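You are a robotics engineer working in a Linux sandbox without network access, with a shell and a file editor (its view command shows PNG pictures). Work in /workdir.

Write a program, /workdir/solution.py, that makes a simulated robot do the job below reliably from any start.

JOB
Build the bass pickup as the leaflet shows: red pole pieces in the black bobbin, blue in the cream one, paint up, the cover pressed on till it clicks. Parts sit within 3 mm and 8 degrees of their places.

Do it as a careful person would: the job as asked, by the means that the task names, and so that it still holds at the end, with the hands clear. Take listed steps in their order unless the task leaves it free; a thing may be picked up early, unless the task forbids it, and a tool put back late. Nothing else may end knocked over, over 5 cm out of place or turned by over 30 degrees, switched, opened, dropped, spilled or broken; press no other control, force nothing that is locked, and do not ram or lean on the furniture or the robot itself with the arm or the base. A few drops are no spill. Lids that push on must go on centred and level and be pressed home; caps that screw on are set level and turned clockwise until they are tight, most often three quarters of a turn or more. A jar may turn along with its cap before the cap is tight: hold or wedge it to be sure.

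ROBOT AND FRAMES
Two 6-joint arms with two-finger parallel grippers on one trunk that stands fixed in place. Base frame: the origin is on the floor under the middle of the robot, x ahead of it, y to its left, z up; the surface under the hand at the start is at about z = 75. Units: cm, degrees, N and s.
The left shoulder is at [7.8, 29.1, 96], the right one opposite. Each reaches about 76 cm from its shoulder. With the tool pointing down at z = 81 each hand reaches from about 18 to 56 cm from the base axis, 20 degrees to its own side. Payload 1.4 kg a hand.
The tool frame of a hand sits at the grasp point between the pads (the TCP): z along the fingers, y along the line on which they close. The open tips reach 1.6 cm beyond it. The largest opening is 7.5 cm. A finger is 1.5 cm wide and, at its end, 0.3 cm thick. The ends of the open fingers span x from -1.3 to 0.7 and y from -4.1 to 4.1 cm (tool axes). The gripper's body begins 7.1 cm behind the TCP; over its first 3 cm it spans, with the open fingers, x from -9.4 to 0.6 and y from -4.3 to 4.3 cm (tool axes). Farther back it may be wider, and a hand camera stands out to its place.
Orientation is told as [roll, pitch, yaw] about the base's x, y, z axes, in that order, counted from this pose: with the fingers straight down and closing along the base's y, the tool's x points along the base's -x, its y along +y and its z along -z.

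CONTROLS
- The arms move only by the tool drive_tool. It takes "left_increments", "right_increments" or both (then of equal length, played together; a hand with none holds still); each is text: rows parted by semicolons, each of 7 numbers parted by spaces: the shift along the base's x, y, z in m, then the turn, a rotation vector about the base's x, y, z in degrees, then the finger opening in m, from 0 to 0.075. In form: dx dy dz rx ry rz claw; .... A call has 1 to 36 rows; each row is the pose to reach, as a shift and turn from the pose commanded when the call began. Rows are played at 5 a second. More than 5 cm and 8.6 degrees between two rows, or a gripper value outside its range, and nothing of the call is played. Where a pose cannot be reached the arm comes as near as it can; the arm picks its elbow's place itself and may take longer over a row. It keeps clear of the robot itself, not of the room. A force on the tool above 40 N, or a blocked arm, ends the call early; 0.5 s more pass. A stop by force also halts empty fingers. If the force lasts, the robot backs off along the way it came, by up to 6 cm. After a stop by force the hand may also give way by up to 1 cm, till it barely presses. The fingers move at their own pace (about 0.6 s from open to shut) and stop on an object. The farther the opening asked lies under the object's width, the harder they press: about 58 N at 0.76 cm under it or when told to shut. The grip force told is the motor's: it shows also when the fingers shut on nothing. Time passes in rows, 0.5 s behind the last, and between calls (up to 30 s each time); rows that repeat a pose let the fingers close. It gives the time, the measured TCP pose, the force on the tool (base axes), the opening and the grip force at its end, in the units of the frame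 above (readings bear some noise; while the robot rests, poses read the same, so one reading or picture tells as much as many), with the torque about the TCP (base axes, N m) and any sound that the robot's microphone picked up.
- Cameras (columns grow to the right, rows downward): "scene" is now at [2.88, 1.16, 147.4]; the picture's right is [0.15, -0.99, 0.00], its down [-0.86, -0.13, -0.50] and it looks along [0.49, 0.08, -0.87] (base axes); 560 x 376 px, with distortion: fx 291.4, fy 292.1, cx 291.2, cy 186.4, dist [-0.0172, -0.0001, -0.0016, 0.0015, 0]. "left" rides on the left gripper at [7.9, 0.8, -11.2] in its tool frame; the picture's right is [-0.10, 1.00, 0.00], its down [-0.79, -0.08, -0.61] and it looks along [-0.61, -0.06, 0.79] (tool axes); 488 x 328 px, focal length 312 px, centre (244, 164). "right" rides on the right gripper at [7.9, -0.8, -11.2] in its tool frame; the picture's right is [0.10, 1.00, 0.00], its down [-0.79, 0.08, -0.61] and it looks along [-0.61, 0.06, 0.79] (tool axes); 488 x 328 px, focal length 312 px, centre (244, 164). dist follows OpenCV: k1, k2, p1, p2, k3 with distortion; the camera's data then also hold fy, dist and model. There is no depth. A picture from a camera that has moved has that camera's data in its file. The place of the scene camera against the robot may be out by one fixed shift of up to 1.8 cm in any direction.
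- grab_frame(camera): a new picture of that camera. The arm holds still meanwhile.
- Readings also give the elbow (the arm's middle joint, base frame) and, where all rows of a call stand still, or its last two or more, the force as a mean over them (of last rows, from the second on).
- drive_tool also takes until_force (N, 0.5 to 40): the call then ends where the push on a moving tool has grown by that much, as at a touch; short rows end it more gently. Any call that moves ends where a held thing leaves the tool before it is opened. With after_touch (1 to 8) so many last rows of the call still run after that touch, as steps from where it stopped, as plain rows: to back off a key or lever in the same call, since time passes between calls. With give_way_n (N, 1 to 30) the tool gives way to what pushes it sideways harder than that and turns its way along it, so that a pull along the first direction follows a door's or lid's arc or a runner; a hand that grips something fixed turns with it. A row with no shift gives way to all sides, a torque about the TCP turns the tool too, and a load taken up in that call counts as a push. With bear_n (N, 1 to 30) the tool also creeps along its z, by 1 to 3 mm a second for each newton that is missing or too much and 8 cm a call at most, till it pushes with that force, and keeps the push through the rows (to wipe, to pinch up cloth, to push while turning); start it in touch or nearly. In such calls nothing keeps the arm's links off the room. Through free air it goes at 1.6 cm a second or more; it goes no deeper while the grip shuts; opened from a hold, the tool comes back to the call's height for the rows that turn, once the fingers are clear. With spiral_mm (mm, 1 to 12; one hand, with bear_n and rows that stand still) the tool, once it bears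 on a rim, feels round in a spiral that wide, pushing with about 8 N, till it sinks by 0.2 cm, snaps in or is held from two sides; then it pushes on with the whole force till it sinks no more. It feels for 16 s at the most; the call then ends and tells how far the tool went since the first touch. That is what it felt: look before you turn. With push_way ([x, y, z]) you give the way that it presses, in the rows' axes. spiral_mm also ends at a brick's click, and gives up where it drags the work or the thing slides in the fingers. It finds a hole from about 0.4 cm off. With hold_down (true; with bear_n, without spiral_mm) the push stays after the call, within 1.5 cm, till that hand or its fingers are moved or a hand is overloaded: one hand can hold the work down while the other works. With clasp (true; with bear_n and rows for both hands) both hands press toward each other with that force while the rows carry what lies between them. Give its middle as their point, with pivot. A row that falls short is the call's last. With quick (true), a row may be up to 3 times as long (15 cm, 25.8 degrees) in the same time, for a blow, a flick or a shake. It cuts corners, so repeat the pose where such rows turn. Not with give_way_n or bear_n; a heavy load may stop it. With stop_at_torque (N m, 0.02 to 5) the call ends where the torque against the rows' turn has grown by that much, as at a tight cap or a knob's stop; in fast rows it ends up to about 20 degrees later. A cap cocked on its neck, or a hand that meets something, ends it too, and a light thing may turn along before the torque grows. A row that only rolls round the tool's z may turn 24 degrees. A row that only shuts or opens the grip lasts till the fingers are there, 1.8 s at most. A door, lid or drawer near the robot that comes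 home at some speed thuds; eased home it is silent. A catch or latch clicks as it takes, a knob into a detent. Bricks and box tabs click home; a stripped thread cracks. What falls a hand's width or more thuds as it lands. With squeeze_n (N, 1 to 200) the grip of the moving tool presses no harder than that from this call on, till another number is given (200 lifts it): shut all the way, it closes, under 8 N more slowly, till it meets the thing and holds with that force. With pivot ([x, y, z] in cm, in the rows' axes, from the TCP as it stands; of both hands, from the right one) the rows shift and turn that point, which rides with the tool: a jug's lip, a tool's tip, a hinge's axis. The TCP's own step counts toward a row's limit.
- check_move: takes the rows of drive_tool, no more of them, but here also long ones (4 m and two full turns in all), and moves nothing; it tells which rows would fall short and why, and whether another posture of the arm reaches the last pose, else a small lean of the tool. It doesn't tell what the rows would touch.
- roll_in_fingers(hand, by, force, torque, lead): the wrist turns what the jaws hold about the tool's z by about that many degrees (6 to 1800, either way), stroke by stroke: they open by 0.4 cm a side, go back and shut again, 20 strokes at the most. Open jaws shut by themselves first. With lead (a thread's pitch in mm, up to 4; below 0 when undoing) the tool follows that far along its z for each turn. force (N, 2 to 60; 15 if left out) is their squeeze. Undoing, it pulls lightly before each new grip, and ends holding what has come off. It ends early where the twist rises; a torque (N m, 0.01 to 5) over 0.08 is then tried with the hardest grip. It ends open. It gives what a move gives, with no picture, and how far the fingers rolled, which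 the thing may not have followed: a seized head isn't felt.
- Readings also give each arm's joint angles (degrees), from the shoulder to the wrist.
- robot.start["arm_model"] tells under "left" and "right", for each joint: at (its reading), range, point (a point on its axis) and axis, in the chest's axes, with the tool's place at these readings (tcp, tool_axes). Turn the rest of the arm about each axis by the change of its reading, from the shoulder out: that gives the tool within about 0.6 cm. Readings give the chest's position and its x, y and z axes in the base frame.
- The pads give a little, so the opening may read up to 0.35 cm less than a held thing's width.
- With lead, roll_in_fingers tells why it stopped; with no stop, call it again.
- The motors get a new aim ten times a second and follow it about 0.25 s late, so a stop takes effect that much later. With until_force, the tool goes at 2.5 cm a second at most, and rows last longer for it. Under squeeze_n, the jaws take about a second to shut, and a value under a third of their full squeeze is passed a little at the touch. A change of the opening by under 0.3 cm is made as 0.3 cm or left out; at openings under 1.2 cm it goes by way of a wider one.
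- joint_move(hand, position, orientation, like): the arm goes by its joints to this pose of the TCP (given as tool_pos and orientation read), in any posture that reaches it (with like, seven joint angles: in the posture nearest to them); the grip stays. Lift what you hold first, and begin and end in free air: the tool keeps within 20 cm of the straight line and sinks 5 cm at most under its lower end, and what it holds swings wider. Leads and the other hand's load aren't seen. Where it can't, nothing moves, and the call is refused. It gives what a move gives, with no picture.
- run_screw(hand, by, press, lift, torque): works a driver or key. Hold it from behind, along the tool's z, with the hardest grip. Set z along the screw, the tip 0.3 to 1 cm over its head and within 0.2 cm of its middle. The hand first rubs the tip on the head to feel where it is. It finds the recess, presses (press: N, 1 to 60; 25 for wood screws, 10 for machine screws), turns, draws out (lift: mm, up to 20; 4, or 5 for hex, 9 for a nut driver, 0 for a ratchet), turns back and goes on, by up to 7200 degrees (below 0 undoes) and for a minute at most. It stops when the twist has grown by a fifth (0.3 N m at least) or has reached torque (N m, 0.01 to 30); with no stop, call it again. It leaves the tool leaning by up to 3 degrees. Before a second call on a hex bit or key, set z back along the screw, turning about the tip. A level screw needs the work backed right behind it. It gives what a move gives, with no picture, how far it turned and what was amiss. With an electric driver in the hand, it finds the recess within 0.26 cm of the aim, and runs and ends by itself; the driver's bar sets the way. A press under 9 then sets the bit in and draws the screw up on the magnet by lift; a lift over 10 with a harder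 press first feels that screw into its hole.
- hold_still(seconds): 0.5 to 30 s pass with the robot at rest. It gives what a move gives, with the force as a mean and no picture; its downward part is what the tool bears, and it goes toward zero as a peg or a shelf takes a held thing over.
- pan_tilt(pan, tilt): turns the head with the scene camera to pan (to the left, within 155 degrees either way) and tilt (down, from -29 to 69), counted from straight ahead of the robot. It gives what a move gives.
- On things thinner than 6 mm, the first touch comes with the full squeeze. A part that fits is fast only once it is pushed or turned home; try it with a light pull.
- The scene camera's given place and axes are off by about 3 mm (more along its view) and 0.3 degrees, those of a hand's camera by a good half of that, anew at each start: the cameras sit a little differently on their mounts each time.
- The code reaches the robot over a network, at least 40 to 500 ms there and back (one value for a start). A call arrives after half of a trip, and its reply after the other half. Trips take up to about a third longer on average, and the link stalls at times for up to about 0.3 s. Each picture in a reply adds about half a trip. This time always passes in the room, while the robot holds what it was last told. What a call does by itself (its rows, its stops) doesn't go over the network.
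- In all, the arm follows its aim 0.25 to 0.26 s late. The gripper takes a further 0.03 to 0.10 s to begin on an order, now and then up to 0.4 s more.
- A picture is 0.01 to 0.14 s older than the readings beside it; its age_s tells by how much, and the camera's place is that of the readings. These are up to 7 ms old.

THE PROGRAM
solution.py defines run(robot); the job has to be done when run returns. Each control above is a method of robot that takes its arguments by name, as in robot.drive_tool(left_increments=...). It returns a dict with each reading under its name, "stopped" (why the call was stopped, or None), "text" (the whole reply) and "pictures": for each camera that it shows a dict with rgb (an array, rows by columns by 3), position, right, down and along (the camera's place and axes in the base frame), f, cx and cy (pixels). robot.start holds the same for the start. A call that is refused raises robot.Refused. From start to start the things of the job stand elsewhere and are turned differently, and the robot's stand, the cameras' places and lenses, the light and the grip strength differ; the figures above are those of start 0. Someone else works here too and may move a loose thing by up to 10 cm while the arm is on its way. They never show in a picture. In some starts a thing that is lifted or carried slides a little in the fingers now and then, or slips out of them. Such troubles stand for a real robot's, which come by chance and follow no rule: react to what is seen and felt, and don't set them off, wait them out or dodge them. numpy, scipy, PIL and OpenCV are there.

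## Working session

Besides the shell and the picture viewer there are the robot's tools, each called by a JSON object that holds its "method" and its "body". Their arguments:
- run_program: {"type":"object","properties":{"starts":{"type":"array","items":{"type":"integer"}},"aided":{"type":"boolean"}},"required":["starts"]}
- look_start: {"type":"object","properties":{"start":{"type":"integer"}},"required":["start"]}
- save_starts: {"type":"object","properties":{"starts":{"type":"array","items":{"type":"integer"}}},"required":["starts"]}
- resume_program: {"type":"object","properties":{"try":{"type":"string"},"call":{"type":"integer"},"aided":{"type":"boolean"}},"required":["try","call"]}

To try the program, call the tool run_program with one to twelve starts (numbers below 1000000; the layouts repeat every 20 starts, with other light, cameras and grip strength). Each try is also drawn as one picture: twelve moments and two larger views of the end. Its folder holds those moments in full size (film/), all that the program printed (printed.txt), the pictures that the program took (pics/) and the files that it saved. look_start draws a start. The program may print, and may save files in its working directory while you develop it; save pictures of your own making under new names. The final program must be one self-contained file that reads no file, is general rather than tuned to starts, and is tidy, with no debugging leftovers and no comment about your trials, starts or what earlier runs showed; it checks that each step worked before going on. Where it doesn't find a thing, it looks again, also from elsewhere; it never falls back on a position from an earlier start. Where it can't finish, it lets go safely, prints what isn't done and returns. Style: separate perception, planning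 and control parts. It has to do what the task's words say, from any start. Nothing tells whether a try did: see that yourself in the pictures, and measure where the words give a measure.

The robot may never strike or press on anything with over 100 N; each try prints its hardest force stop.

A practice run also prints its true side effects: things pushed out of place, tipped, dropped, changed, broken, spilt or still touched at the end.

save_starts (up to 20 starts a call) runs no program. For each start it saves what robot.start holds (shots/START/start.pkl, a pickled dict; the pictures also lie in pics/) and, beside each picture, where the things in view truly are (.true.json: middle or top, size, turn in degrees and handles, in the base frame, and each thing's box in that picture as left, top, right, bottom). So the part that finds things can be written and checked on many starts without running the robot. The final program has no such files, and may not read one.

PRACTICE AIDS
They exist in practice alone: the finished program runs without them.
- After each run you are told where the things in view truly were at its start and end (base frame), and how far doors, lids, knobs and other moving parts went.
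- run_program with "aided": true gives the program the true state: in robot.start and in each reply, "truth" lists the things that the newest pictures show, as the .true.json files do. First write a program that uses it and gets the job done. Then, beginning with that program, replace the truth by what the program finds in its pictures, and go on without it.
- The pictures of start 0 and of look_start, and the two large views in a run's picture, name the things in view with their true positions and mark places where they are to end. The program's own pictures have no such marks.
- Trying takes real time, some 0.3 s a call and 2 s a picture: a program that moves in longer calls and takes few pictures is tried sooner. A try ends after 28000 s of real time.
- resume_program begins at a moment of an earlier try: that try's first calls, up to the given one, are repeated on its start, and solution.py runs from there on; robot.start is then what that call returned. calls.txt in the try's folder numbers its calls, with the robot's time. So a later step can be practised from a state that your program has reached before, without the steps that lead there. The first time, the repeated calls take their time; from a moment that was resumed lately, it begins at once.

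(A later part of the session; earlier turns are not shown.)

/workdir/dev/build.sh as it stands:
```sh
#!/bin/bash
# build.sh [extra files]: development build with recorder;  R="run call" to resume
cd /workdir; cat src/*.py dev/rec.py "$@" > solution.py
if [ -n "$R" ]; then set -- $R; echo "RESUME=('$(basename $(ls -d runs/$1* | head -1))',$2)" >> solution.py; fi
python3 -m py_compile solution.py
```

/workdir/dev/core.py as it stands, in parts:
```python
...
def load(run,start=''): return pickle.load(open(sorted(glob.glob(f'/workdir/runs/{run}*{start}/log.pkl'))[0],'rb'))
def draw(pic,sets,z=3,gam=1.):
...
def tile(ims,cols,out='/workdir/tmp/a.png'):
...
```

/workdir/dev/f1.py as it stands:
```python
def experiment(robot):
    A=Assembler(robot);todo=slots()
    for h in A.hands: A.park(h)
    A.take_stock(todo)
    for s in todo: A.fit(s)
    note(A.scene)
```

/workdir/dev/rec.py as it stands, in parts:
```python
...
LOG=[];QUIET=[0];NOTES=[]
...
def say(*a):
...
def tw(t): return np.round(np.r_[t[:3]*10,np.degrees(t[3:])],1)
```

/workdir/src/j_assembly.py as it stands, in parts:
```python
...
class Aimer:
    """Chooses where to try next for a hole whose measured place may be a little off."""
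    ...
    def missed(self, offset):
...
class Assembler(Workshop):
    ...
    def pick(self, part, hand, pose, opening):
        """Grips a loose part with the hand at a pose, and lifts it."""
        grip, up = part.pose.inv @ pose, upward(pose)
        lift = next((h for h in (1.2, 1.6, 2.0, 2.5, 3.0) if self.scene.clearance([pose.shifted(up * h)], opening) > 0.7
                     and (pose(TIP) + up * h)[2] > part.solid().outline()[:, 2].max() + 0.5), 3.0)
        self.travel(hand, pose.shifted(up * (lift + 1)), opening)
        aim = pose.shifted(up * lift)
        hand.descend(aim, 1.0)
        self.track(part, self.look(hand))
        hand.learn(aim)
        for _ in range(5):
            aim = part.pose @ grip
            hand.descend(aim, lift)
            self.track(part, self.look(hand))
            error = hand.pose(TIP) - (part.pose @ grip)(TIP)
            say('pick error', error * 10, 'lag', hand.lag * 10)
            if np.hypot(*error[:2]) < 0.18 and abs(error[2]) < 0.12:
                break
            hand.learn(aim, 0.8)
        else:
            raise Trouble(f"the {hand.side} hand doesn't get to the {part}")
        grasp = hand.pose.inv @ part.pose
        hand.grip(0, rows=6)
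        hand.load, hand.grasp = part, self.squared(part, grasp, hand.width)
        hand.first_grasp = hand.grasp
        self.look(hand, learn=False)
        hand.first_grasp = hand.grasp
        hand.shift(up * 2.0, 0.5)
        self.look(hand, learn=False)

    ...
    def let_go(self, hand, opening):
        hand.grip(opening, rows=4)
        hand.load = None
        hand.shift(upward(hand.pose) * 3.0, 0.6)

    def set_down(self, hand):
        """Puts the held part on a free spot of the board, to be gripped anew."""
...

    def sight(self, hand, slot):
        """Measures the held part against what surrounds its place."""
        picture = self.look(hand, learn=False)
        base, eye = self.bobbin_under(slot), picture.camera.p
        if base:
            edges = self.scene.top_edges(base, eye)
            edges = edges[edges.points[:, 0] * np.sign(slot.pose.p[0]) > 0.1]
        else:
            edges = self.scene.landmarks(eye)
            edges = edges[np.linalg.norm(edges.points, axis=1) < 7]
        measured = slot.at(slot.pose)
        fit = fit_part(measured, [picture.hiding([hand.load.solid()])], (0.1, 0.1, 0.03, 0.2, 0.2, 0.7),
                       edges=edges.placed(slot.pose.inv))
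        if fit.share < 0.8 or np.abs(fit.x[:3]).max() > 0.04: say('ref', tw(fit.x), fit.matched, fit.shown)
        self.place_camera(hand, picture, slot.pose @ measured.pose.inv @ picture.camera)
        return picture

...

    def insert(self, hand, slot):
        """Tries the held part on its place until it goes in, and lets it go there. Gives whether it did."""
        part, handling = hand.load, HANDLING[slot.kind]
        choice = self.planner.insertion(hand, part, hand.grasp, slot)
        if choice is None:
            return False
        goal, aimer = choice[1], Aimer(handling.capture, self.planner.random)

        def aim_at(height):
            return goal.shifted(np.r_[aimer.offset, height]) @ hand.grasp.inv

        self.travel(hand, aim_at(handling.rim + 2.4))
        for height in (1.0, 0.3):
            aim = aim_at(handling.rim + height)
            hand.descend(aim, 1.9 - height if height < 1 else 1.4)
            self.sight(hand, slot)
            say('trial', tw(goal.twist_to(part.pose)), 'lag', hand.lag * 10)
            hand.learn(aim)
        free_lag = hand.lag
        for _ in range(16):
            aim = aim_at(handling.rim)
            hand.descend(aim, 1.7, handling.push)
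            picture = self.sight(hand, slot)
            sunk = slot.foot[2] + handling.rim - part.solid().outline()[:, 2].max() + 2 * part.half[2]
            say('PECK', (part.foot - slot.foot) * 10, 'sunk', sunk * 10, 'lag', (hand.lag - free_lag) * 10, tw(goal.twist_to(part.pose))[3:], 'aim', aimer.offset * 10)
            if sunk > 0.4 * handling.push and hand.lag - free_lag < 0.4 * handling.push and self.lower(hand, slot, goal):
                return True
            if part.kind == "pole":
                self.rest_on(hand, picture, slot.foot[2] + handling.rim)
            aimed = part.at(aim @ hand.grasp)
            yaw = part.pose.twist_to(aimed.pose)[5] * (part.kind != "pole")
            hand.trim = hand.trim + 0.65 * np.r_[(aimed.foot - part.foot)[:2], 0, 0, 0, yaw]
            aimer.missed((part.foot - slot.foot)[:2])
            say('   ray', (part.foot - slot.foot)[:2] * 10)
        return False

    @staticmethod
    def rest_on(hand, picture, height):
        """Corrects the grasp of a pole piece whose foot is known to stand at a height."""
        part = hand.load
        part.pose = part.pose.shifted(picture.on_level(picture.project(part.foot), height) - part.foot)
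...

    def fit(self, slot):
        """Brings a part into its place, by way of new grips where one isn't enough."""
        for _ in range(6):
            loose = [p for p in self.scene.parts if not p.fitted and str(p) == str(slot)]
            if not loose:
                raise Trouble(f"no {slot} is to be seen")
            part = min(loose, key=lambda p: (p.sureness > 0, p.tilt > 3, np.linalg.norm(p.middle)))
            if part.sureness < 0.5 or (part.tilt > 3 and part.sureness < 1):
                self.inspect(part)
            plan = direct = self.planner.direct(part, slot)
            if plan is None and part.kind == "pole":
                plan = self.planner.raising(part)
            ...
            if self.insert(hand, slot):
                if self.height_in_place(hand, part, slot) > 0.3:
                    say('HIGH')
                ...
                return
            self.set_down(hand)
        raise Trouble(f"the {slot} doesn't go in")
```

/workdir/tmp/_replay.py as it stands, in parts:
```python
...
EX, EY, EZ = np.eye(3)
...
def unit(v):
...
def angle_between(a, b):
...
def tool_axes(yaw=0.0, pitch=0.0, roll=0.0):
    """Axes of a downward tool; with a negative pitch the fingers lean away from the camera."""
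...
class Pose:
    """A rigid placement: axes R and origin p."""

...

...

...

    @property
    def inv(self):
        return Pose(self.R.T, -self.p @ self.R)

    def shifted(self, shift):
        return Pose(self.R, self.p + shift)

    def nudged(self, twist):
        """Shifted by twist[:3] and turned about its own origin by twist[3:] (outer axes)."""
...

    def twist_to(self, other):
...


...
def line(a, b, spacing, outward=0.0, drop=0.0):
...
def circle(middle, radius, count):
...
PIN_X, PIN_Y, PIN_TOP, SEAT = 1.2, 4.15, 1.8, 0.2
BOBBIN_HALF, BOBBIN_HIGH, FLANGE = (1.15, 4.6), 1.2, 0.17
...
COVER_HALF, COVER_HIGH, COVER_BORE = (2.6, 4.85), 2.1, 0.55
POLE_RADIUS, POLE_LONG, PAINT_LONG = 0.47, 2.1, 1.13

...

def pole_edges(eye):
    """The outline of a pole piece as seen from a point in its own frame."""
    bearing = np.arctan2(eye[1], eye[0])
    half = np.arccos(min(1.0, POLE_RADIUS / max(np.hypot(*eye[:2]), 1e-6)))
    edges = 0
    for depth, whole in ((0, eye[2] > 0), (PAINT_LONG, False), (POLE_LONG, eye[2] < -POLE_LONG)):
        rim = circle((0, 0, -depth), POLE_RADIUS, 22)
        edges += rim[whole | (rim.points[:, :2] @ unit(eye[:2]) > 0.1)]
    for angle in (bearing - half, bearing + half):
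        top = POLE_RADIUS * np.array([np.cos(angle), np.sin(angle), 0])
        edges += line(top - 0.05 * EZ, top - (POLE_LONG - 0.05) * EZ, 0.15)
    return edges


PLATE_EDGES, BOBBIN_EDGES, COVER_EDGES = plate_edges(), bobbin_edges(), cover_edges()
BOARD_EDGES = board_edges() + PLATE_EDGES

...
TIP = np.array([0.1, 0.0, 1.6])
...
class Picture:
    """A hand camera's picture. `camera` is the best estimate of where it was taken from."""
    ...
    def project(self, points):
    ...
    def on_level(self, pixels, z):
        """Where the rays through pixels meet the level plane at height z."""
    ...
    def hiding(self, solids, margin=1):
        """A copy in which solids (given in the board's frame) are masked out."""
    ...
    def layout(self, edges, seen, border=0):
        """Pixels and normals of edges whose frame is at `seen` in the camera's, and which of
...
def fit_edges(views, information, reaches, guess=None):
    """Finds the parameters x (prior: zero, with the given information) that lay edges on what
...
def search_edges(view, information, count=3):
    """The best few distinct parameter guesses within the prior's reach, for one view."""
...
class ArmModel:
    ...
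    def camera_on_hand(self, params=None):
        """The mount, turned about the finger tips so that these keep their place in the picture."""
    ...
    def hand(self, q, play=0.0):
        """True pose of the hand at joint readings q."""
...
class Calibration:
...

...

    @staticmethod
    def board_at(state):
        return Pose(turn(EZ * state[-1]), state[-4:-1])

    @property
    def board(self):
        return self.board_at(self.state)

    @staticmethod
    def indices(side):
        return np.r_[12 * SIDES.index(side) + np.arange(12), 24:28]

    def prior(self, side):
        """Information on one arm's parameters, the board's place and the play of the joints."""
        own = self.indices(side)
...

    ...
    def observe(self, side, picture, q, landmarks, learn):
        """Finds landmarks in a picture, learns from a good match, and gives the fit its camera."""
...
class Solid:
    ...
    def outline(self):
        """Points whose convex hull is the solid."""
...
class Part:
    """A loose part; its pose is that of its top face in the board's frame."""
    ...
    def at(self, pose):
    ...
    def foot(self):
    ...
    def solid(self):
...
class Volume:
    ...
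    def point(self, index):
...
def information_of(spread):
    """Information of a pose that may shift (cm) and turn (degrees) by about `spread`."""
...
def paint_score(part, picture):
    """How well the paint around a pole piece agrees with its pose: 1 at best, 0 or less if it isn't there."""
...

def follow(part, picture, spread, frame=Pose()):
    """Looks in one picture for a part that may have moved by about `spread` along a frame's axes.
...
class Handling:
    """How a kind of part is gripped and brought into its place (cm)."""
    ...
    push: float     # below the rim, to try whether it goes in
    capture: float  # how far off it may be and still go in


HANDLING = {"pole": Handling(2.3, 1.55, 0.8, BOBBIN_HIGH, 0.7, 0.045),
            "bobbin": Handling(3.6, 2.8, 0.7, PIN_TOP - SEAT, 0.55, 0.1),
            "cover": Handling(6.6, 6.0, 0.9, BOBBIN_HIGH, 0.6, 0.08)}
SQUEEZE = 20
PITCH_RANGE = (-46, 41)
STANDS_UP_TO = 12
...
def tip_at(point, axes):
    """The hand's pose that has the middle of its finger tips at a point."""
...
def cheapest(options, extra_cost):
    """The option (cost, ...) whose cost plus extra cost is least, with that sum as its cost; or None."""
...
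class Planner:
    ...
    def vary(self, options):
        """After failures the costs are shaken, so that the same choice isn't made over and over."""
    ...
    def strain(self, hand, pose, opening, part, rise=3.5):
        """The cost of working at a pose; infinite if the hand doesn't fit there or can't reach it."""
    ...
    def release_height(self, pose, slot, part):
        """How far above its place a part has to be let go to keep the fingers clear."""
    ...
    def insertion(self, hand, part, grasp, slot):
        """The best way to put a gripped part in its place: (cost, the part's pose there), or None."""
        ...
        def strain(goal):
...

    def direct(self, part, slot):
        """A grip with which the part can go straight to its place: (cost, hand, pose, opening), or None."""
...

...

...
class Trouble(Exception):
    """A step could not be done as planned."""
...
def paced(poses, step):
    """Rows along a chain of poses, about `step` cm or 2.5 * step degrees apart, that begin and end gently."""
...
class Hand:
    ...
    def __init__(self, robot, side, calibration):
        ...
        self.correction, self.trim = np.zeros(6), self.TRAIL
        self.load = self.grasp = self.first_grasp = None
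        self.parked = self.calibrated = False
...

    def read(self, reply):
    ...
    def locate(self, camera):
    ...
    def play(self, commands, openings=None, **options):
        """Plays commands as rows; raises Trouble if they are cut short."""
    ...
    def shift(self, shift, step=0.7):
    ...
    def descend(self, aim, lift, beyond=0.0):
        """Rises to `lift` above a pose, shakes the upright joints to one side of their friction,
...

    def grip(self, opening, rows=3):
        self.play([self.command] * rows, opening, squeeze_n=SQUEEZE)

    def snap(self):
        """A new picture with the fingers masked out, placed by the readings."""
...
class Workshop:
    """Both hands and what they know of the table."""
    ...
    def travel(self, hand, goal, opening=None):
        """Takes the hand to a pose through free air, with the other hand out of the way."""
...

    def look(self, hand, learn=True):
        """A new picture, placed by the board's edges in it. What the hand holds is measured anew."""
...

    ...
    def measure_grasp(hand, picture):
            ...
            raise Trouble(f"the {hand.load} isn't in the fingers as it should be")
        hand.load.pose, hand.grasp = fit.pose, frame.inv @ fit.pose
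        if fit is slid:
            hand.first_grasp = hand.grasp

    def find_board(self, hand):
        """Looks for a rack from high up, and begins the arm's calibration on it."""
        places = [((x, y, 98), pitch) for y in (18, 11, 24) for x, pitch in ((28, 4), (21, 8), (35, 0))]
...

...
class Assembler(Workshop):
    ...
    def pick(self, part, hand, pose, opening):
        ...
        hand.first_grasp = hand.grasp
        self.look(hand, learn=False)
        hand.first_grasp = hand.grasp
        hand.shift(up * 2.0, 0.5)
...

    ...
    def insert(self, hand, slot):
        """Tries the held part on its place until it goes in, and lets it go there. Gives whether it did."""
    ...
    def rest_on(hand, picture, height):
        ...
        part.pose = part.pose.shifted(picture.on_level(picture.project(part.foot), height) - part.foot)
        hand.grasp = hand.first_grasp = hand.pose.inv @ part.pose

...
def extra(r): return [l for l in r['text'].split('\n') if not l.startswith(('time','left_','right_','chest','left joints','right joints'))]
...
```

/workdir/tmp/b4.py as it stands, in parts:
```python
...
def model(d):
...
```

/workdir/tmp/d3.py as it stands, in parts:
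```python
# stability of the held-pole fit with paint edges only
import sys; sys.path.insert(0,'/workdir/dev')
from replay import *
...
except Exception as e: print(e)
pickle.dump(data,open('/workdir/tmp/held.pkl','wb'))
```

View /workdir/tmp/a.png

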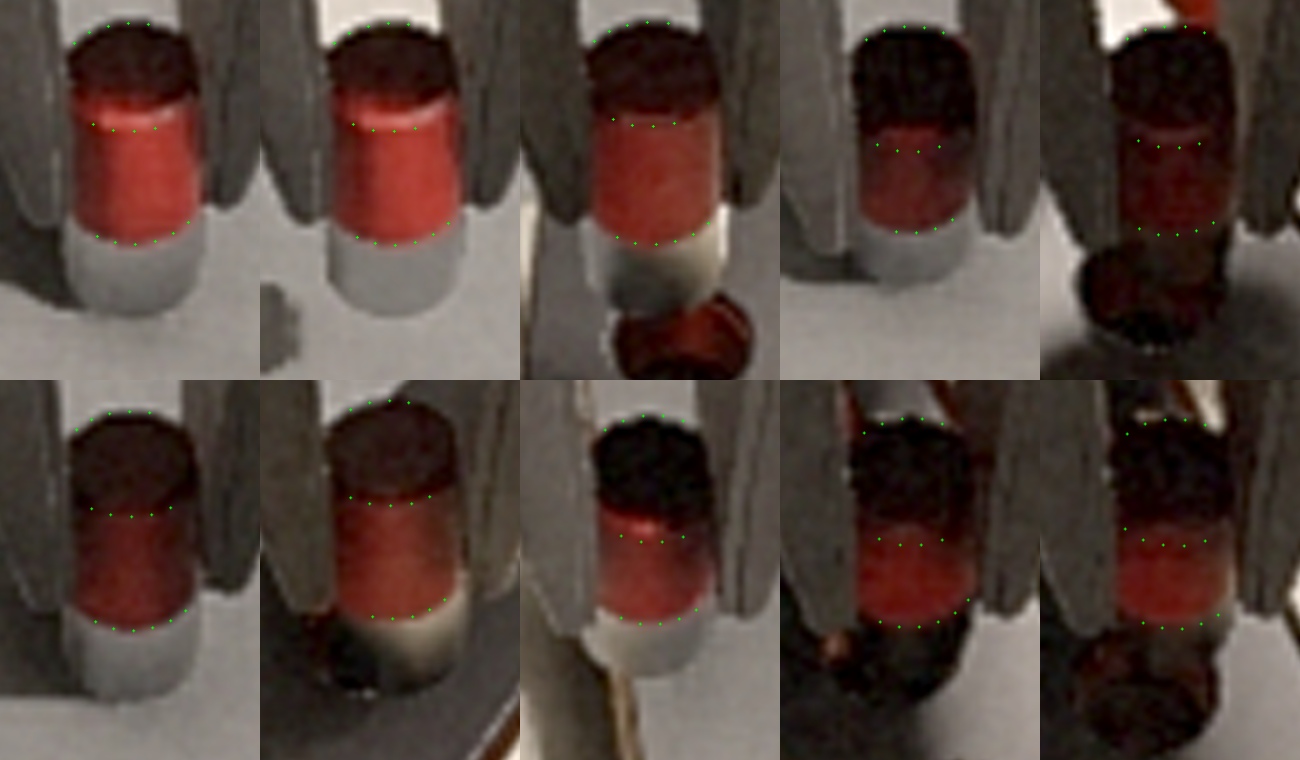

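```bash
cd /workdir && cat > tmp/ed.py <<'E'
def sub(f,a,b,n=1):
    f=f if '/' in f else __import__('glob').glob(f'/workdir/src/{f}_*.py')[0]
    s=open(f).read();assert a in s,(f,a);open(f,'w').write(s.replace(a,b,n))
def between(f,a,b,new):
    """replace from start of a up to (not including) b"""
    f=f if '/' in f else __import__('glob').glob(f'/workdir/src/{f}_*.py')[0]
    s=open(f).read();i=s.index(a);j=s.index(b,i+1) if b else len(s);open(f,'w').write(s[:i]+new+s[j:])
E
python3 - <<'E'
import sys;sys.path.insert(0,'/workdir/tmp')
from ed import *
between('b','def pole_edges','PLATE_EDGES, BOBBIN','''def pole_edges(eye):
    """The outline of a pole piece, and the end of its paint, as seen from a point in its own frame."""
    bearing = np.arctan2(eye[1], eye[0])
    half = np.arccos(min(1.0, POLE_RADIUS / max(np.hypot(*eye[:2]), 1e-6)))
    edges = 0
    for depth, behind, count in ((0, eye[2] > 0, 40), (PAINT_LONG, False, 56), (POLE_LONG, eye[2] < -POLE_LONG, 20)):
        rim = circle((0, 0, -depth), POLE_RADIUS, count)
        edges += rim[rim.points[:, :2] @ unit(eye[:2]) * (-1 if behind else 1) > 0.1]
    for angle in (bearing - half, bearing + half):
        top = POLE_RADIUS * np.array([np.cos(angle), np.sin(angle), 0])
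        edges += line(top - 0.1 * EZ, top - PAINT_LONG * EZ, 0.1)
        edges += line(top - PAINT_LONG * EZ, top - POLE_LONG * EZ, 0.2)
    return edges


''')
between('f','def follow(','','''def follow(part, picture, spread, frame=Pose(), held=False):
    """Looks in one picture for a part that may have moved by about `spread` along a frame's axes.
    The fit has the part's pose, a score to compare fits by, and whether the part was seen."""
    local, eye = frame.inv @ part.pose, picture.camera.inv @ frame
    edges = part.edges(eye @ local)
    if held and part.kind == "pole":
        edges = edges[edges.points[:, 2] > -PAINT_LONG - 0.01]  # bare metal mirrors what is near it
    view = picture, edges, lambda x: eye @ local.nudged(x)
    information = information_of(spread)
    fits = [fit_edges([view], information, (3, 2, 2), guess)
            for guess in [np.zeros(6)] + search_edges(view, information, 4)]
    for fit in fits:
        fit.pose = frame @ local.nudged(fit.x)
        fit.score = fit.matched - 0.35 * fit.shown - 0.5 * fit.x @ information @ fit.x
        fit.seen = fit.share > 0.5 and fit.matched > 40
        if part.kind == "pole":
            paint = fit.paint = paint_score(part.at(fit.pose), picture)
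            fit.score, fit.seen = fit.score + 40 * paint, paint > 0.2
    return max(fits, key=lambda fit: fit.score)


''')
between('i','    @staticmethod\n    def measure_grasp','    def find_board','''    @staticmethod
    def measure_grasp(hand, picture):
        """Finds the held part in the fingers, also if it has slid."""
        frame = picture.camera @ hand.model.camera_on_hand().inv
        held = hand.load.at(frame @ hand.grasp)
        steady = follow(held, picture, (0.06, 0.02, 0.03, 0.3, 0.3, 0.4), frame, True)
        slid = follow(held, picture, (0.3, 0.05, 0.35, 1 if held.kind == "pole" else 5, 8, 2), frame, True)
        fit = slid if slid.score > steady.score + 6 + 0.05 * slid.shown else steady
        if ALL or fit is slid or fit.share < 0.6 or np.abs(fit.x[:3]).max() > 0.05: say('grasp', 'SLID' * (fit is slid), tw(fit.x), fit.matched, fit.shown, round(getattr(fit, 'paint', 0), 2), round(steady.score), round(slid.score), tw(slid.x), hand.width)
        if hand.width < 2 * hand.load.half[0] - 0.4 or not fit.seen:
            raise Trouble(f"the {hand.load} isn't in the fingers as it should be")
        hand.load.pose, hand.grasp = fit.pose, frame.inv @ fit.pose

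''')
sub('h','self.load = self.grasp = self.first_grasp = None','self.load = self.grasp = None')
sub('j','''        hand.first_grasp = hand.grasp
        self.look(hand, learn=False)
        hand.first_grasp = hand.grasp
''','''        self.look(hand, learn=False)
''')
sub('j','hand.grasp = hand.first_grasp = ','hand.grasp = ')
sub('/workdir/dev/rec.py','LOG=[];','ALL=False;LOG=[];')
E
cat > tmp/d4.py <<'E'
import sys; sys.path.insert(0,'/workdir/dev')
from core import *
import core
data=pickle.load(open('/workdir/tmp/held.pkl','rb'));ims=[]
core.tw=lambda t:np.round(np.r_[t[:3]*10,np.degrees(t[3:])],1);core.ALL=True
core.say=lambda *a:print(n,*a[1:-1])
class H: width=.84
for n,rgb,clear,f,c,col,(g,cam) in data:
    cam=Pose(*cam)
    P=Picture(dict(rgb=rgb,f=f,cx=c[0]+.5,cy=c[1]+.5,right=cam.R[:,0],down=cam.R[:,1],along=cam.R[:,2],position=cam.p));P.clear=clear
    if n in (91,118,179,206,229): H.grasp=Pose(*g);H.load=Part('pole',col,H.grasp);print()
    class M: camera_on_hand=lambda:cam
    H.model=M
    Workshop.measure_grasp(H,P)
    if str(n) in sys.argv:
        q=H.load;e=q.edges(P.camera.inv@q.pose)
        px,_,u=P.layout(e,P.camera.inv@q.pose);im=draw(P,[(px[u],(0,255,0))],7,.7);cc=(np.array([487,327])-P.project(q.middle))*7
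        ims.append(cv2.getRectSubPix(im,(260,380),(float(cc[0]),float(cc[1]))))
if ims: tile(ims,5)
E
python3 tmp/d4.py 93 98 118 129 186 188 190 194 238 252
```

```text
91  [-0.8 -0.  -0.1  0.  -0.  -0. ] 24 24 0.74 44 46 [-0.4 -0.1 -0.7  0.  -0.6 -0. ]
93  [ 0. -0. -0.  0.  0. -0.] 25 25 0.75 46 46 [ 0.2 -0.1 -0.3  0.   0.2 -0. ]
96  [-0.1  0.  -0.  -0.   0.   0. ] 23 25 0.72 43 43 [ 0.1  0.1 -0.3 -0.1  0.7  0.1]
98  [ 0.  0. -0. -0.  0.  0.] 23 25 0.76 44 44 [ 0.2  0.1 -0.3 -0.1  0.5  0. ]
100  [ 0.1  0.  -0.  -0.   0.   0. ] 22 25 0.75 43 45 [ 0.6  0.2 -1.2 -0.1  2.3  0.1]
102  [-0.  0. -0. -0.  0.  0.] 22 24 0.77 44 46 [ 0.4  0.2 -0.6 -0.1  0.4  0.1]
104  [-0.2 -0.  -0.  -0.  -0.   0. ] 14 24 0.76 36 36 [-0.2 -0.   0.1 -0.  -0.8  0. ]
106  [ 0.1 -0.   0.   0.   0.  -0. ] 20 24 0.81 44 45 [ 0.5 -0.1 -0.7  0.   0.6 -0. ]

118  [-1.8  0.  -0.3 -0.  -0.1 -0. ] 21 21 0.51 29 33 [-1.4  0.1 -0.7  0.  -2.1  0. ]
120  [-0.1  0.   0.  -0.  -0.  -0. ] 21 21 0.52 34 34 [-0.1  0.   0.1  0.  -0.8  0. ]
123  [ 0.2 -0.   0.  -0.   0.  -0. ] 21 21 0.59 37 37 [ 0.2  0.1 -0.1 -0.1  1.3 -0. ]
125  [ 0.1  0.  -0.  -0.   0.  -0. ] 19 21 0.59 35 35 [ 0.1  0.1 -0.6 -0.1  2.5  0. ]
127  [-0. -0. -0.  0.  0.  0.] 20 21 0.64 38 38 [-0.   0.  -0.2  0.   1.2 -0. ]
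129  [-0.1 -0.  -0.   0.  -0.   0. ] 15 21 0.55 30 33 [ 0.  -0.2 -0.2  0.1 -0.5  0. ]
131  [ 0.1 -0.  -0.   0.   0.   0. ] 17 20 0.68 37 40 [ 0.2 -0.2 -0.3  0.1 -0.1  0. ]
133  [-0.2 -0.  -0.   0.  -0.   0. ] 13 20 0.72 35 38 [-0.2  0.   0.3 -0.  -2.  -0. ]
135  [ 0. -0.  0.  0. -0.  0.] 15 20 0.65 34 35 [ 0.1 -0.1  0.   0.  -0.5  0. ]
137  [ 0.2 -0.   0.   0.   0.   0. ] 16 21 0.59 32 34 [ 0.3 -0.  -0.3 -0.   2.1  0. ]
139  [-0.1 -0.  -0.   0.   0.   0. ] 18 21 0.63 36 35 [ 0.   0.  -0.2 -0.   0.8  0. ]
141  [-0. -0.  0.  0. -0.  0.] 19 20 0.62 37 37 [ 0.  -0.1 -0.1  0.1 -0.2  0. ]
143  [-0.2 -0.  -0.   0.  -0.   0. ] 15 20 0.65 34 33 [-0.1 -0.1  0.   0.  -1.7  0. ]
145  [-0. -0.  0.  0. -0.  0.] 16 20 0.65 35 35 [ 0.  -0.   0.1 -0.  -1.2 -0. ]
147  [ 0.1  0.   0.  -0.   0.  -0. ] 17 20 0.59 34 34 [ 0.1  0.  -0.  -0.   0.7 -0. ]
149  [-0.1 -0.  -0.   0.  -0.   0. ] 17 21 0.62 34 35 [ 0.  -0.1 -0.2  0.   0.2  0. ]
151  [-0.1 -0.  -0.  -0.  -0.  -0. ] 19 20 0.72 41 38 [ 0.  -0.  -0.   0.  -0.4  0. ]
153  [-0.1 -0.  -0.  -0.  -0.  -0. ] 17 20 0.71 38 38 [ 0.  -0.  -0.  -0.  -0.5 -0. ]
155  [ 0.1  0.   0.  -0.  -0.  -0. ] 16 20 0.68 36 37 [-0.   0.1  0.2 -0.  -0.5 -0. ]
157  [-0.1  0.   0.  -0.  -0.  -0. ] 16 20 0.72 38 37 [-0.3  0.1  0.5 -0.1 -1.3 -0. ]
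160  [-0.1  0.   0.  -0.  -0.  -0. ] 21 22 0.63 38 39 [-0.1  0.1  0.4 -0.  -1.5 -0. ]
162  [-0.1  0.   0.  -0.  -0.  -0. ] 21 21 0.58 37 36 [-0.2  0.1  0.6 -0.  -1.6 -0. ]

179  [-0.3  0.  -0.  -0.  -0.   0. ] 24 24 0.65 41 42 [-0.2  0.   0.  -0.  -1.2  0. ]
181  [-0.  0.  0. -0. -0.  0.] 24 24 0.67 42 42 [ 0.  -0.   0.1 -0.  -0.9  0. ]
184  [-0.1  0.   0.  -0.  -0.   0. ] 23 24 0.63 40 40 [-0.1  0.   0.3 -0.1 -1.5  0. ]
186  [ 0.   0.1  0.  -0.  -0.   0. ] 22 24 0.6 37 38 [-0.   0.2  0.2 -0.2 -0.5  0.1]
188  [-0.7 -0.  -0.1  0.  -0.  -0. ] 18 22 0.64 35 36 [ 1.2 -0.6  0.   0.3 -2.6 -0.2]
190  [-0.3 -0.  -0.1  0.   0.  -0. ] 18 22 0.57 33 36 [ 0.4 -0.  -1.9 -0.   2.4  0. ]
192  [ 0.4 -0.1  0.1  0.   0.  -0. ] 13 23 0.65 31 35 [ 2.8 -0.1 -0.2  0.1  7.6 -0.1]
194  [-1.4  0.  -0.2 -0.  -0.   0. ] 12 23 0.6 25 32 [ 0.  -0.1 -4.2  0.   3.9 -0. ]
196  [-0.2 -0.  -0.   0.  -0.  -0. ] 13 22 0.64 31 35 [ 1.2  0.  -3.8 -0.   5.8  0. ]

206  [-1.3 -0.  -0.2  0.  -0.1  0. ] 20 21 0.63 35 38 [-0.8 -0.1 -0.7 -0.  -2.3 -0. ]
208  [-0.1 -0.   0.  -0.  -0.  -0. ] 21 21 0.69 41 41 [-0.1  0.   0.1 -0.  -0.9 -0. ]
211  [ 0.1 -0.  -0.   0.   0.   0. ] 21 21 0.81 46 46 [ 0.2 -0.  -0.5 -0.   1.8  0. ]
213  [ 0.  0. -0. -0.  0. -0.] 21 21 0.81 46 46 [ 0.1  0.1 -0.6 -0.1  2.7  0. ]
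215  [-0.  0. -0. -0.  0. -0.] 21 21 0.73 43 43 [ 0.1  0.  -0.8 -0.1  2.8  0. ]
217  [ 0.  0. -0. -0.  0. -0.] 21 21 0.69 41 41 [ 0.1  0.  -0.7 -0.   2.5  0. ]

229  [-0.8 -0.  -0.1  0.  -0.   0. ] 13 20 0.53 26 32 [-1.1  0.1  0.9 -0.1 -5.7  0. ]
231  [-0.3 -0.  -0.  -0.  -0.  -0. ] 18 20 0.51 31 32 [-0.5  0.2  1.1 -0.1 -4.7 -0. ]
234  [ 0.3  0.1  0.1 -0.  -0.  -0. ] 22 22 0.6 38 38 [-0.2  0.3  0.9 -0.1 -0.9 -0. ]
236  [-0.  0.  0. -0. -0. -0.] 19 22 0.61 36 36 [-0.2  0.1  0.8 -0.1 -2.5 -0. ]
238  [-0.1  0.1  0.  -0.  -0.  -0. ] 19 22 0.54 33 31 [-0.2  0.2  0.9 -0.1 -3.  -0. ]
240  [-0.1  0.1  0.  -0.  -0.  -0. ] 20 23 0.47 31 33 [ 2.1  0.3  2.7 -0.2  0.7  0. ]
242  [ 0.  0.  0. -0. -0.  0.] 20 23 0.5 32 33 [ 0.1 -0.1  0.4  0.  -2.4  0. ]
244  [ 0.1  0.   0.  -0.  -0.  -0. ] 16 23 0.51 28 30 [ 0.   0.1  0.8 -0.1 -2.5 -0. ]
246  [-0.  0.  0. -0. -0.  0.] 21 23 0.57 36 35 [-0.1  0.   0.5  0.  -2.   0. ]
248  [-0.  0.  0. -0. -0. -0.] 23 23 0.57 38 33 [-0.1  0.   0.5 -0.  -2.1 -0. ]
250  [-0. -0.  0. -0. -0.  0.] 20 23 0.52 33 32 [ 5.1  0.9  4.9 -0.5  8.5  0.1]
252  [-0. -0.  0. -0. -0.  0.] 15 23 0.49 27 28 [ 0.1 -0.   0.8 -0.  -3.8 -0. ]
254  [-0.1 -0.   0.  -0.  -0.   0. ] 17 23 0.55 31 31 [-0.1 -0.   0.4  0.  -1.9  0. ]
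256  [-0.  0.  0. -0. -0.  0.] 21 23 0.46 31 30 [-0.1  0.   0.5  0.  -2.2  0. ]
258  [ 0.1  0.   0.  -0.  -0.  -0. ] 18 22 0.48 29 29 [ 0.  -0.   0.5 -0.  -2.6 -0. ]
260  [ 0.1 -0.   0.  -0.  -0.  -0. ] 16 22 0.41 25 27 [ 0.  -0.1  0.5  0.  -3.4  0. ]
262  [-0.2  0.1  0.  -0.  -0.  -0. ] 18 22 0.43 27 27 [-0.2 -0.   0.6 -0.  -4.8 -0. ]
264  [-0.2  0.   0.  -0.  -0.  -0. ] 15 20 0.23 17 20 [-0.1 -0.   0.7 -0.1 -5.4 -0. ]
```

View /workdir/tmp/a.png

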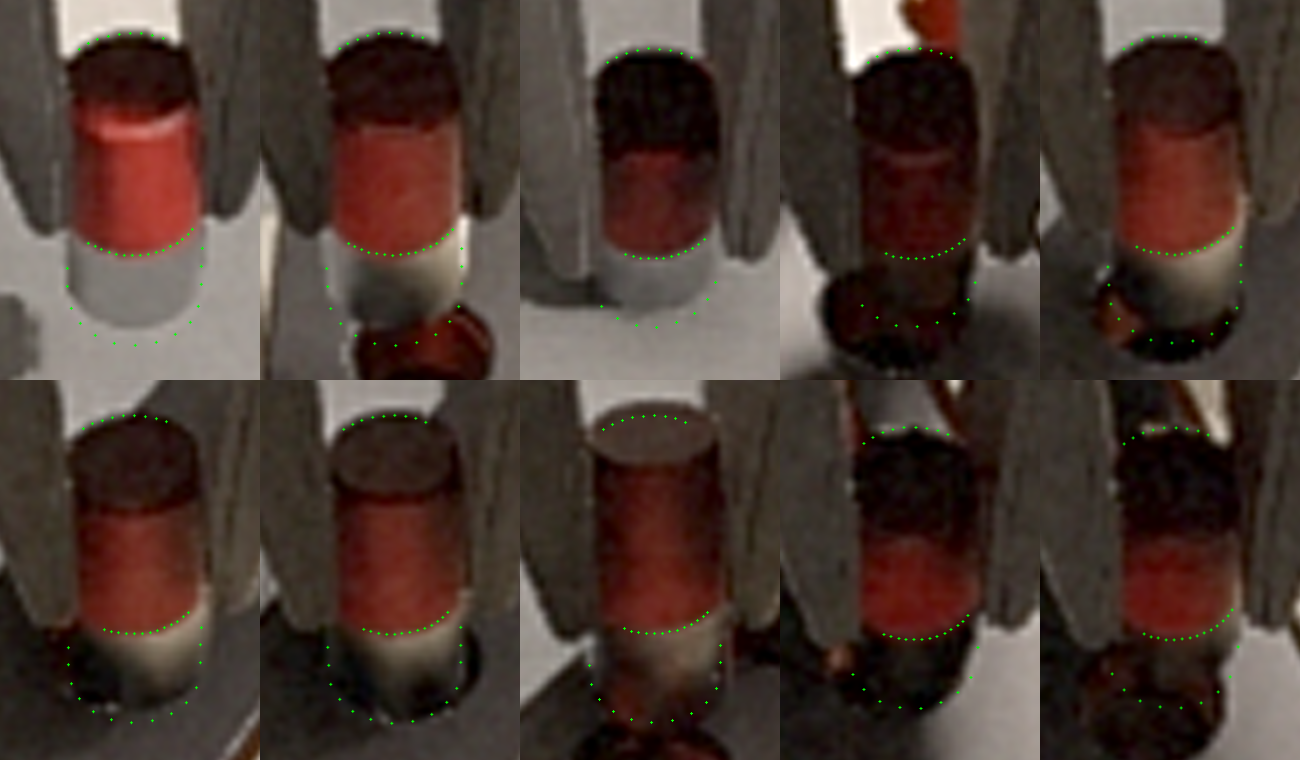

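```bash
cd /workdir && python3 - <<'E'
import sys;sys.path.insert(0,'/workdir/tmp')
from ed import *
sub('b','0.47, 2.1, 1.13','0.47, 2.1, 1.21')
sub('b','''    for depth, behind, count in ((0, eye[2] > 0, 40), (PAINT_LONG, False, 56), (POLE_LONG, eye[2] < -POLE_LONG, 20)):
        rim = circle((0, 0, -depth), POLE_RADIUS, count)
''','''    for depth, bevel, behind, count in ((0.025, 0.05, eye[2] > 0, 40), (PAINT_LONG, 0, False, 56),
                                        (POLE_LONG - 0.025, 0.05, eye[2] < -POLE_LONG, 20)):
        rim = circle((0, 0, -depth), POLE_RADIUS - bevel, count)
''')
sub('b',"POLE_LONG * EZ, 0.2)","(POLE_LONG - 0.1) * EZ, 0.2)")
sub('g','''    capture: float  # how far off it may be and still go in
''','''    capture: float  # how far off it may be and still go in
    squeeze: float  # of the fingers (N)
''')
between('g','HANDLING = ','PITCH_RANGE','''HANDLING = {"pole": Handling(2.3, 1.55, 0.85, BOBBIN_HIGH, 0.7, 0.05, 40),
            "bobbin": Handling(3.6, 2.8, 0.7, PIN_TOP - SEAT, 0.55, 0.1, 20),
            "cover": Handling(6.6, 6.0, 0.9, BOBBIN_HIGH, 0.6, 0.08, 15)}
''')
sub('g','''    def direct(self, part, slot):''','''    def pressing(self, part):
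        """A pose in which closed finger tips stand on the middle of a part: (cost, hand, pose), or None."""
        options = [(0.1 * abs(yaw - bearing(hand, part.pose.p)) + 0.1 * abs(bearing(hand, part.pose.p)), hand,
                    tip_at(part.pose.p, tool_axes(yaw))) for hand in self.hands for yaw in range(-90, 91, 15)]
        return cheapest(self.vary(options), lambda hand, pose: self.strain(hand, pose.shifted(EZ * 0.3), 0, part, 2.0))

    def direct(self, part, slot):''')
sub('h','''    def grip(self, opening, rows=3):
        self.play([self.command] * rows, opening, squeeze_n=SQUEEZE)
''','''    def grip(self, squeeze):
        self.play([self.command] * 6, 0, squeeze_n=squeeze)

    def release(self, opening):
        self.load = None
        self.play([self.command] * 4, opening)
''')
between('i','    def look(self','    @staticmethod\n    def measure_grasp','''    def look(self, hand, near=None):
        """A new picture, placed by the landmarks in it or by those near a point. What the hand
        holds is measured anew; an empty hand's calibration is improved."""
        picture = hand.snap()
        if hand.load:
            self.measure_grasp(hand, picture)
        landmarks = self.scene.landmarks(picture.camera.p)
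        if near is not None:
            landmarks = landmarks[np.linalg.norm(landmarks.points - near, axis=1) < 9]
        loose = [part.solid() for part in self.scene.parts if not part.fitted]
        fit = self.calibration.observe(hand.side, picture.hiding(loose, 3), hand.q, landmarks,
                                       learn=near is None and not hand.load)
        if np.linalg.norm(picture.camera.p - fit.camera.p) > 0.4 or not fit.good: say('LOOK', fit.matched, fit.shown, tw(picture.camera.twist_to(fit.camera)))
        picture.camera = fit.camera
        hand.locate(fit.camera)
        if hand.load:
            hand.load.pose = hand.pose @ hand.grasp
        return picture

''')
s=open('src/j_assembly.py').read().replace('self.look(hand, learn=False)','self.look(hand)');open('src/j_assembly.py','w').write(s)
sub('j','hand.grip(0, rows=6)','hand.grip(HANDLING[part.kind].squeeze)')
sub('j','''        hand.grip(opening, rows=4)
        hand.load = None
''','''        hand.release(opening)
''')
between('j','    def sight(self','    def fit(self','''    def insert(self, hand, slot):
        """Tries the held part on its place until it goes in, and lets it go there. Gives whether it did."""
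        part, handling = hand.load, HANDLING[slot.kind]
        planned = None
        for _ in range(14):
            if planned is None or not self.alike(planned, hand.grasp):
                choice, planned = self.planner.insertion(hand, part, hand.grasp, slot), hand.grasp
                if choice is None:
                    return False
                goal, aimer = choice[1], Aimer(handling.capture, self.planner.random)
                free_lag = self.line_up(hand, goal.shifted(EZ * handling.rim))
                continue
            aimed = part.at(goal.shifted(np.r_[aimer.offset, handling.rim]))
            aim = aimed.pose @ hand.grasp.inv
            hand.descend(aim, 1.7, handling.push)
            picture = self.look(hand, slot.pose.p)
            sunk, held_up = aimed.top - part.top, hand.lag - free_lag
            say('PECK', (part.foot - slot.foot) * 10, 'sunk', sunk * 10, 'lag', held_up * 10, tw(goal.twist_to(part.pose))[3:], 'aim', aimer.offset * 10)
            landed = picture.on_level(picture.project(part.foot), aimed.foot[2]) if part.kind == "pole" else part.foot
            if sunk > 0.4 * handling.push > held_up and self.lower(hand, slot, goal):
                return True
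            if part.kind == "pole" and 0.05 < abs(sunk) < 0.4:
                hand.grasp = hand.pose.inv @ part.pose.shifted(landed - part.foot)
            yaw = part.pose.twist_to(goal)[5] * (part.kind != "pole")
            aimer.missed((landed - slot.foot)[:2])
            miss = (aim @ hand.grasp)((0, 0, -2 * part.half[2])) - landed
            hand.trim = hand.trim + 0.6 * np.r_[miss[:2], 0, 0, 0, yaw]
            say('   ray', (landed - slot.foot)[:2] * 10)
        return False

    @staticmethod
    def alike(grasp, other):
        return np.linalg.norm(grasp.p - other.p) < 0.35 and angle_between(grasp.R[:, 2], other.R[:, 2]) < 4

    def line_up(self, hand, pose):
        """Learns how the hand must be aimed to bring the held part down on a pose. Gives its lag in free air."""
        self.travel(hand, pose.shifted(EZ * 2.4) @ hand.grasp.inv)
        for height in (1.0, 0.3):
            aim = pose.shifted(EZ * height) @ hand.grasp.inv
            hand.descend(aim, 1.5)
            self.look(hand, pose.p)
            say('trial', tw(pose.twist_to(hand.load.pose)), 'lag', hand.lag * 10)
            hand.learn(aim)
        return hand.lag

    def lower(self, hand, slot, goal):
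        """Takes a part that has entered its place down as far as the fingers allow, and lets it go."""
        part, handling = hand.load, HANDLING[slot.kind]
        height = self.planner.release_height(goal @ hand.grasp.inv, slot, part) or handling.rim - 0.55
        way = part.pose.p[2] - goal.p[2] - height
        if way > 0.1:
            hand.shift(-EZ * way, 0.2)
            self.look(hand, slot.pose.p)
        say('lowered', height, tw(goal.twist_to(part.pose)), hand.lag * 10, extra(hand.reply))
        if part.pose.p[2] - goal.p[2] > min(height + 0.35, handling.rim - 0.4):
            return False
        self.let_go(hand, handling.release)
        part.pose = goal
        return True

    def height_in_place(self, part, picture):
        """How far above its place a fitted part sits, or None if it isn't there."""
        others = [p.solid() for p in self.scene.parts if p is not part and p.kind == "pole" and part.kind != "cover"
                  and np.linalg.norm(p.pose.p - picture.camera.p) < np.linalg.norm(part.pose.p - picture.camera.p)]
        fit = follow(part, picture.hiding(others), (0.05, 0.05, 0.4, 2, 1, 1))
        say('in place', tw(fit.x), fit.matched, fit.shown, round(getattr(fit, 'paint', 0), 2))
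        return part.at(fit.pose).top - part.top if fit.seen else None

    def press(self, part, height, force):
        """Pushes a part that sits too high down with the closed finger tips. Gives whether it clicked."""
        plan = self.planner.pressing(part.at(part.pose.shifted(EZ * height)))
        if plan is None:
            raise Trouble(f"the {part} can't be pressed")
        _, hand, pose = plan
        aim = pose.shifted(EZ * 0.5)
        self.travel(hand, aim.shifted(EZ * 2), 0)
        for _ in range(2):
            hand.descend(aim, 1.5)
            self.look(hand, pose.p)
            hand.learn(aim)
        above, clicked = hand.command, False
        while not clicked and hand.lag * hand.STIFFNESS < force and above.p[2] - hand.command.p[2] < 6:
            hand.shift(-EZ * 0.5, 0.2)
            clicked = "click" in hand.reply["text"].lower()
            say('press', hand.lag * 10, hand.pose(TIP), hand.reply[hand.side + '_wrist_force'], extra(hand.reply))
        hand.play(paced([hand.command, above.shifted(EZ * 2.5)], 0.8))
        return hand, clicked

''')
sub('g','''        return cheapest(self.vary(options), lambda hand, pose: self.strain(hand, pose.shifted(EZ * 0.3), 0, part, 2.0))''','''        return cheapest(self.vary(options), lambda hand, pose: self.strain(hand, pose.shifted(EZ * 0.6), 0, part, 2.0))''')
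sub('h','''    TRAIL = ''','''    STIFFNESS = 10.0  # N for each cm of lag
    TRAIL = ''')
sub('e','''    @property
    def tilt(self):''','''    @property
    def top(self):
        """The height of its highest point."""
        return self.solid().outline()[:, 2].max()

    @property
    def tilt(self):''')
sub('j','part.solid().outline()[:, 2].max() + 0.5','part.top + 0.5')
between('j','''                if self.height_in_place(hand, part, slot) > 0.3:''','''            self.set_down(hand)
        raise''','''                height = self.height_in_place(part, self.look(hand))
                if height is None:
                    raise Trouble(f"the {part} isn't in its place")
                part.fitted = True
                if height > 0.2 or part.kind == "cover":
                    hand, clicked = self.press(part, height, 32 if part.kind == "cover" else 8)
                    self.height_in_place(part, self.look(hand))
                return
''')
E
dev/build.sh dev/f1.py
```

```text
(no output)
```

{"method": "run_program", "body": {"starts": [10]}}

```text
start 10: the program ran to its end; ended at 867 s after 411 calls; force stops 1, the hardest at 41 N; side effects: bp cover is still touched; picture: runs/020_start10/film.png
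truly, at the start (base frame, cm): wound bobbin middle [50.4, 19.5, 76.6], turned -90.0 degrees; pole piece middle [36.3, 17.5, 77.0], turned 175.0 degrees; pole piece middle [49.3, 28.8, 77.0], turned -75.0 degrees; pole piece middle [47.4, 18.2, 77.0], turned -148.0 degrees; pole piece middle [51.5, 6.5, 77.0], turned 56.0 degrees; wound bobbin middle [43.5, 26.9, 76.6], turned -115.0 degrees; pole piece middle [32.5, -20.6, 76.1], turned 45.0 degrees; pole piece middle [50.6, 2.9, 77.0], turned 107.0 degrees; pole piece middle [39.5, -28.4, 76.1], turned -104.0 degrees; pole piece middle [48.2, -22.9, 77.0], turned 30.0 degrees; pickup cover middle [48.2, -13.5, 77.0], turned -90.0 degrees; pickup baseplate middle [44.2, 3.0, 76.9], turned -90.0 degrees; pickup work board middle [44.2, 3.0, 75.9], turned -90.0 degrees; paper roll middle [62.5, 20.5, 77.8], turned 180.0 degrees; pickup leaflet middle [65.0, -14.5, 88.1], turned -89.0 degrees; staple strip middle [63.0, 29.0, 75.5], turned -90.0 degrees
truly, at the end (base frame, cm): wound bobbin middle [45.4, 3.1, 76.8], turned -90.0 degrees; pole piece middle [45.4, 4.0, 77.3], turned 103.0 degrees; pole piece middle [45.4, 5.9, 77.3], turned -151.0 degrees; pole piece middle [45.3, 0.2, 77.3], turned 0.0 degrees; wound bobbin middle [43.0, 3.0, 76.8], turned 90.0 degrees; pole piece middle [42.9, 2.0, 77.3], turned 68.0 degrees; pole piece middle [43.0, 5.9, 77.3], turned 92.0 degrees; pole piece middle [43.0, 0.1, 77.3], turned -36.0 degrees; pole piece middle [43.0, 4.0, 77.3], turned 79.0 degrees; pickup cover middle [44.2, 3.0, 77.3], turned -91.0 degrees; pickup baseplate middle [44.2, 3.0, 76.9], turned -90.0 degrees; pickup work board middle [44.2, 3.0, 75.9], turned -90.0 degrees; pickup leaflet middle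 [65.0, -14.5, 88.1], turned -89.0 degrees; paper ream middle [55.8, 4.1, 42.2], turned -91.0 degrees; pencil middle [69.0, 37.5, 75.3], turned -90.0 degrees; paper ream middle [55.8, 4.6, 37.0], turned -91.0 degrees
truly, parts that move: adding machine three key slides from 0 (shut) to 3 (open) mm: -0 at the start, -0 to -0 on the way, -0 at the end; adding machine plus key slides from 0 (shut) to 3 (open) mm: -0 at the start, -0 to -0 on the way, -0 at the end
OK 16 18 [-2.4 -5.5 -4.6 -1.1  1.  -0.4]
[381] trial [-2.5 -7.6 -2.3 -1.2  0.8 -0.6] lag 2.43
[383] grasp SLID [ 1.7 -0.   3.  -0.4  4.8  0.3] 223 234 0 19 140 [ 1.7 -0.   3.  -0.4  4.8  0.3] 5.17
[383] LOOK 0 0 [ 2.5  5.5  4.6  1.1 -1.   0.4]
[383] PECK [ 0.9   8.53 13.52] sunk -4.0 lag 4.14 [-2.9  0.1  0.8] aim [0. 0.]
[383]    ray [0.9  8.53]
[386] LOOK 10 14 [-0.  0.  0. -0. -0.  0.]
[386] trial [-2.3 -3.8  8.7 -1.   0.4 -0.4] lag 1.03
[388] LOOK 12 14 [ 0. -0.  0.  0.  0.  0.]
[388] trial [ 0.3  0.4  3.1  0.2 -0.3 -0.2] lag 1.52
[390] LOOK 12 13 [ 0.  0. -0. -0. -0. -0.]
[390] PECK [-0.21  0.18  6.48] sunk 4.96 lag 0.43 [-0.5  0.3  0. ] aim [0. 0.]
[392] LOOK 12 13 [ 0. -0. -0.  0. -0.  0.]
[392] lowered 0.1 [-0.1  0.5  2.1 -0.5  0.3  0.1] 2.63 []
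[395] in place [-0.3 -1.2  2.6 -0.2 -0.1 -0.7] 181 223 0
[402] press 3.34 [-0.06 -0.05  2.6 ] [0.0, -0.4, 2.1] []
[403] press 4.64 [-0.09  0.    2.24] [-7.2, 5.3, 3.7] []
[404] press 8.64 [-0.15  0.    2.14] [5.5, -4.9, 12.6] []
[405] press 12.44 [-0.14  0.07  2.02] [2.0, -2.6, 17.9] []
[406] press 15.34 [-0.17  0.02  1.81] [-2.2, 0.6, 20.7] ['heard: snap']
[407] press 18.74 [-0.3   0.08  1.66] [2.1, -0.3, 25.4] []
[408] press 22.04 [-0.36  0.14  1.49] [-0.1, -0.7, 29.2] []
[409] press 22.74 [-0.49  0.23  1.07] [-3.0, 2.0, 32.0] []
[410] press 26.84 [-0.5   0.27  0.98] [5.8, -4.1, 37.6] []
Traceback (most recent call last):
  File "solution.py", line 2034, in run
    try: globals().get('experiment',_run)(R)
         ~~~~~~~~~~~~~~~~~~~~~~~~~~~~~~~~^^^
  File "solution.py", line 2043, in experiment
    for s in todo: A.fit(s)
                   ~~~~~^^^
  File "solution.py", line 1966, in fit
    hand, clicked = self.press(part, height, 32 if part.kind == "cover" else 8)
                    ~~~~~~~~~~^^^^^^^^^^^^^^^^^^^^^^^^^^^^^^^^^^^^^^^^^^^^^^^^^
  File "solution.py", line 1936, in press
    hand.shift(-EZ * 0.5, 0.2)
    ~~~~~~~~~~^^^^^^^^^^^^^^^^
  File "solution.py", line 1563, in shift
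    self.play(paced([self.command, self.command.shifted(self.calibration.board.R @ shift)], step))
    ~~~~~~~~~^^^^^^^^^^^^^^^^^^^^^^^^^^^^^^^^^^^^^^^^^^^^^^^^^^^^^^^^^^^^^^^^^^^^^^^^^^^^^^^^^^^^^
  File "solution.py", line 1547, in play
    raise Trouble(f"the {self.side} hand was stopped: {self.reply['stopped']}")
<run_path>.Trouble: the left hand was stopped: stopped in row 3 (left hand): the force on the tool passed its limit at 41 N (the readings are from after the stop); the commanded pose is now the measured one
```

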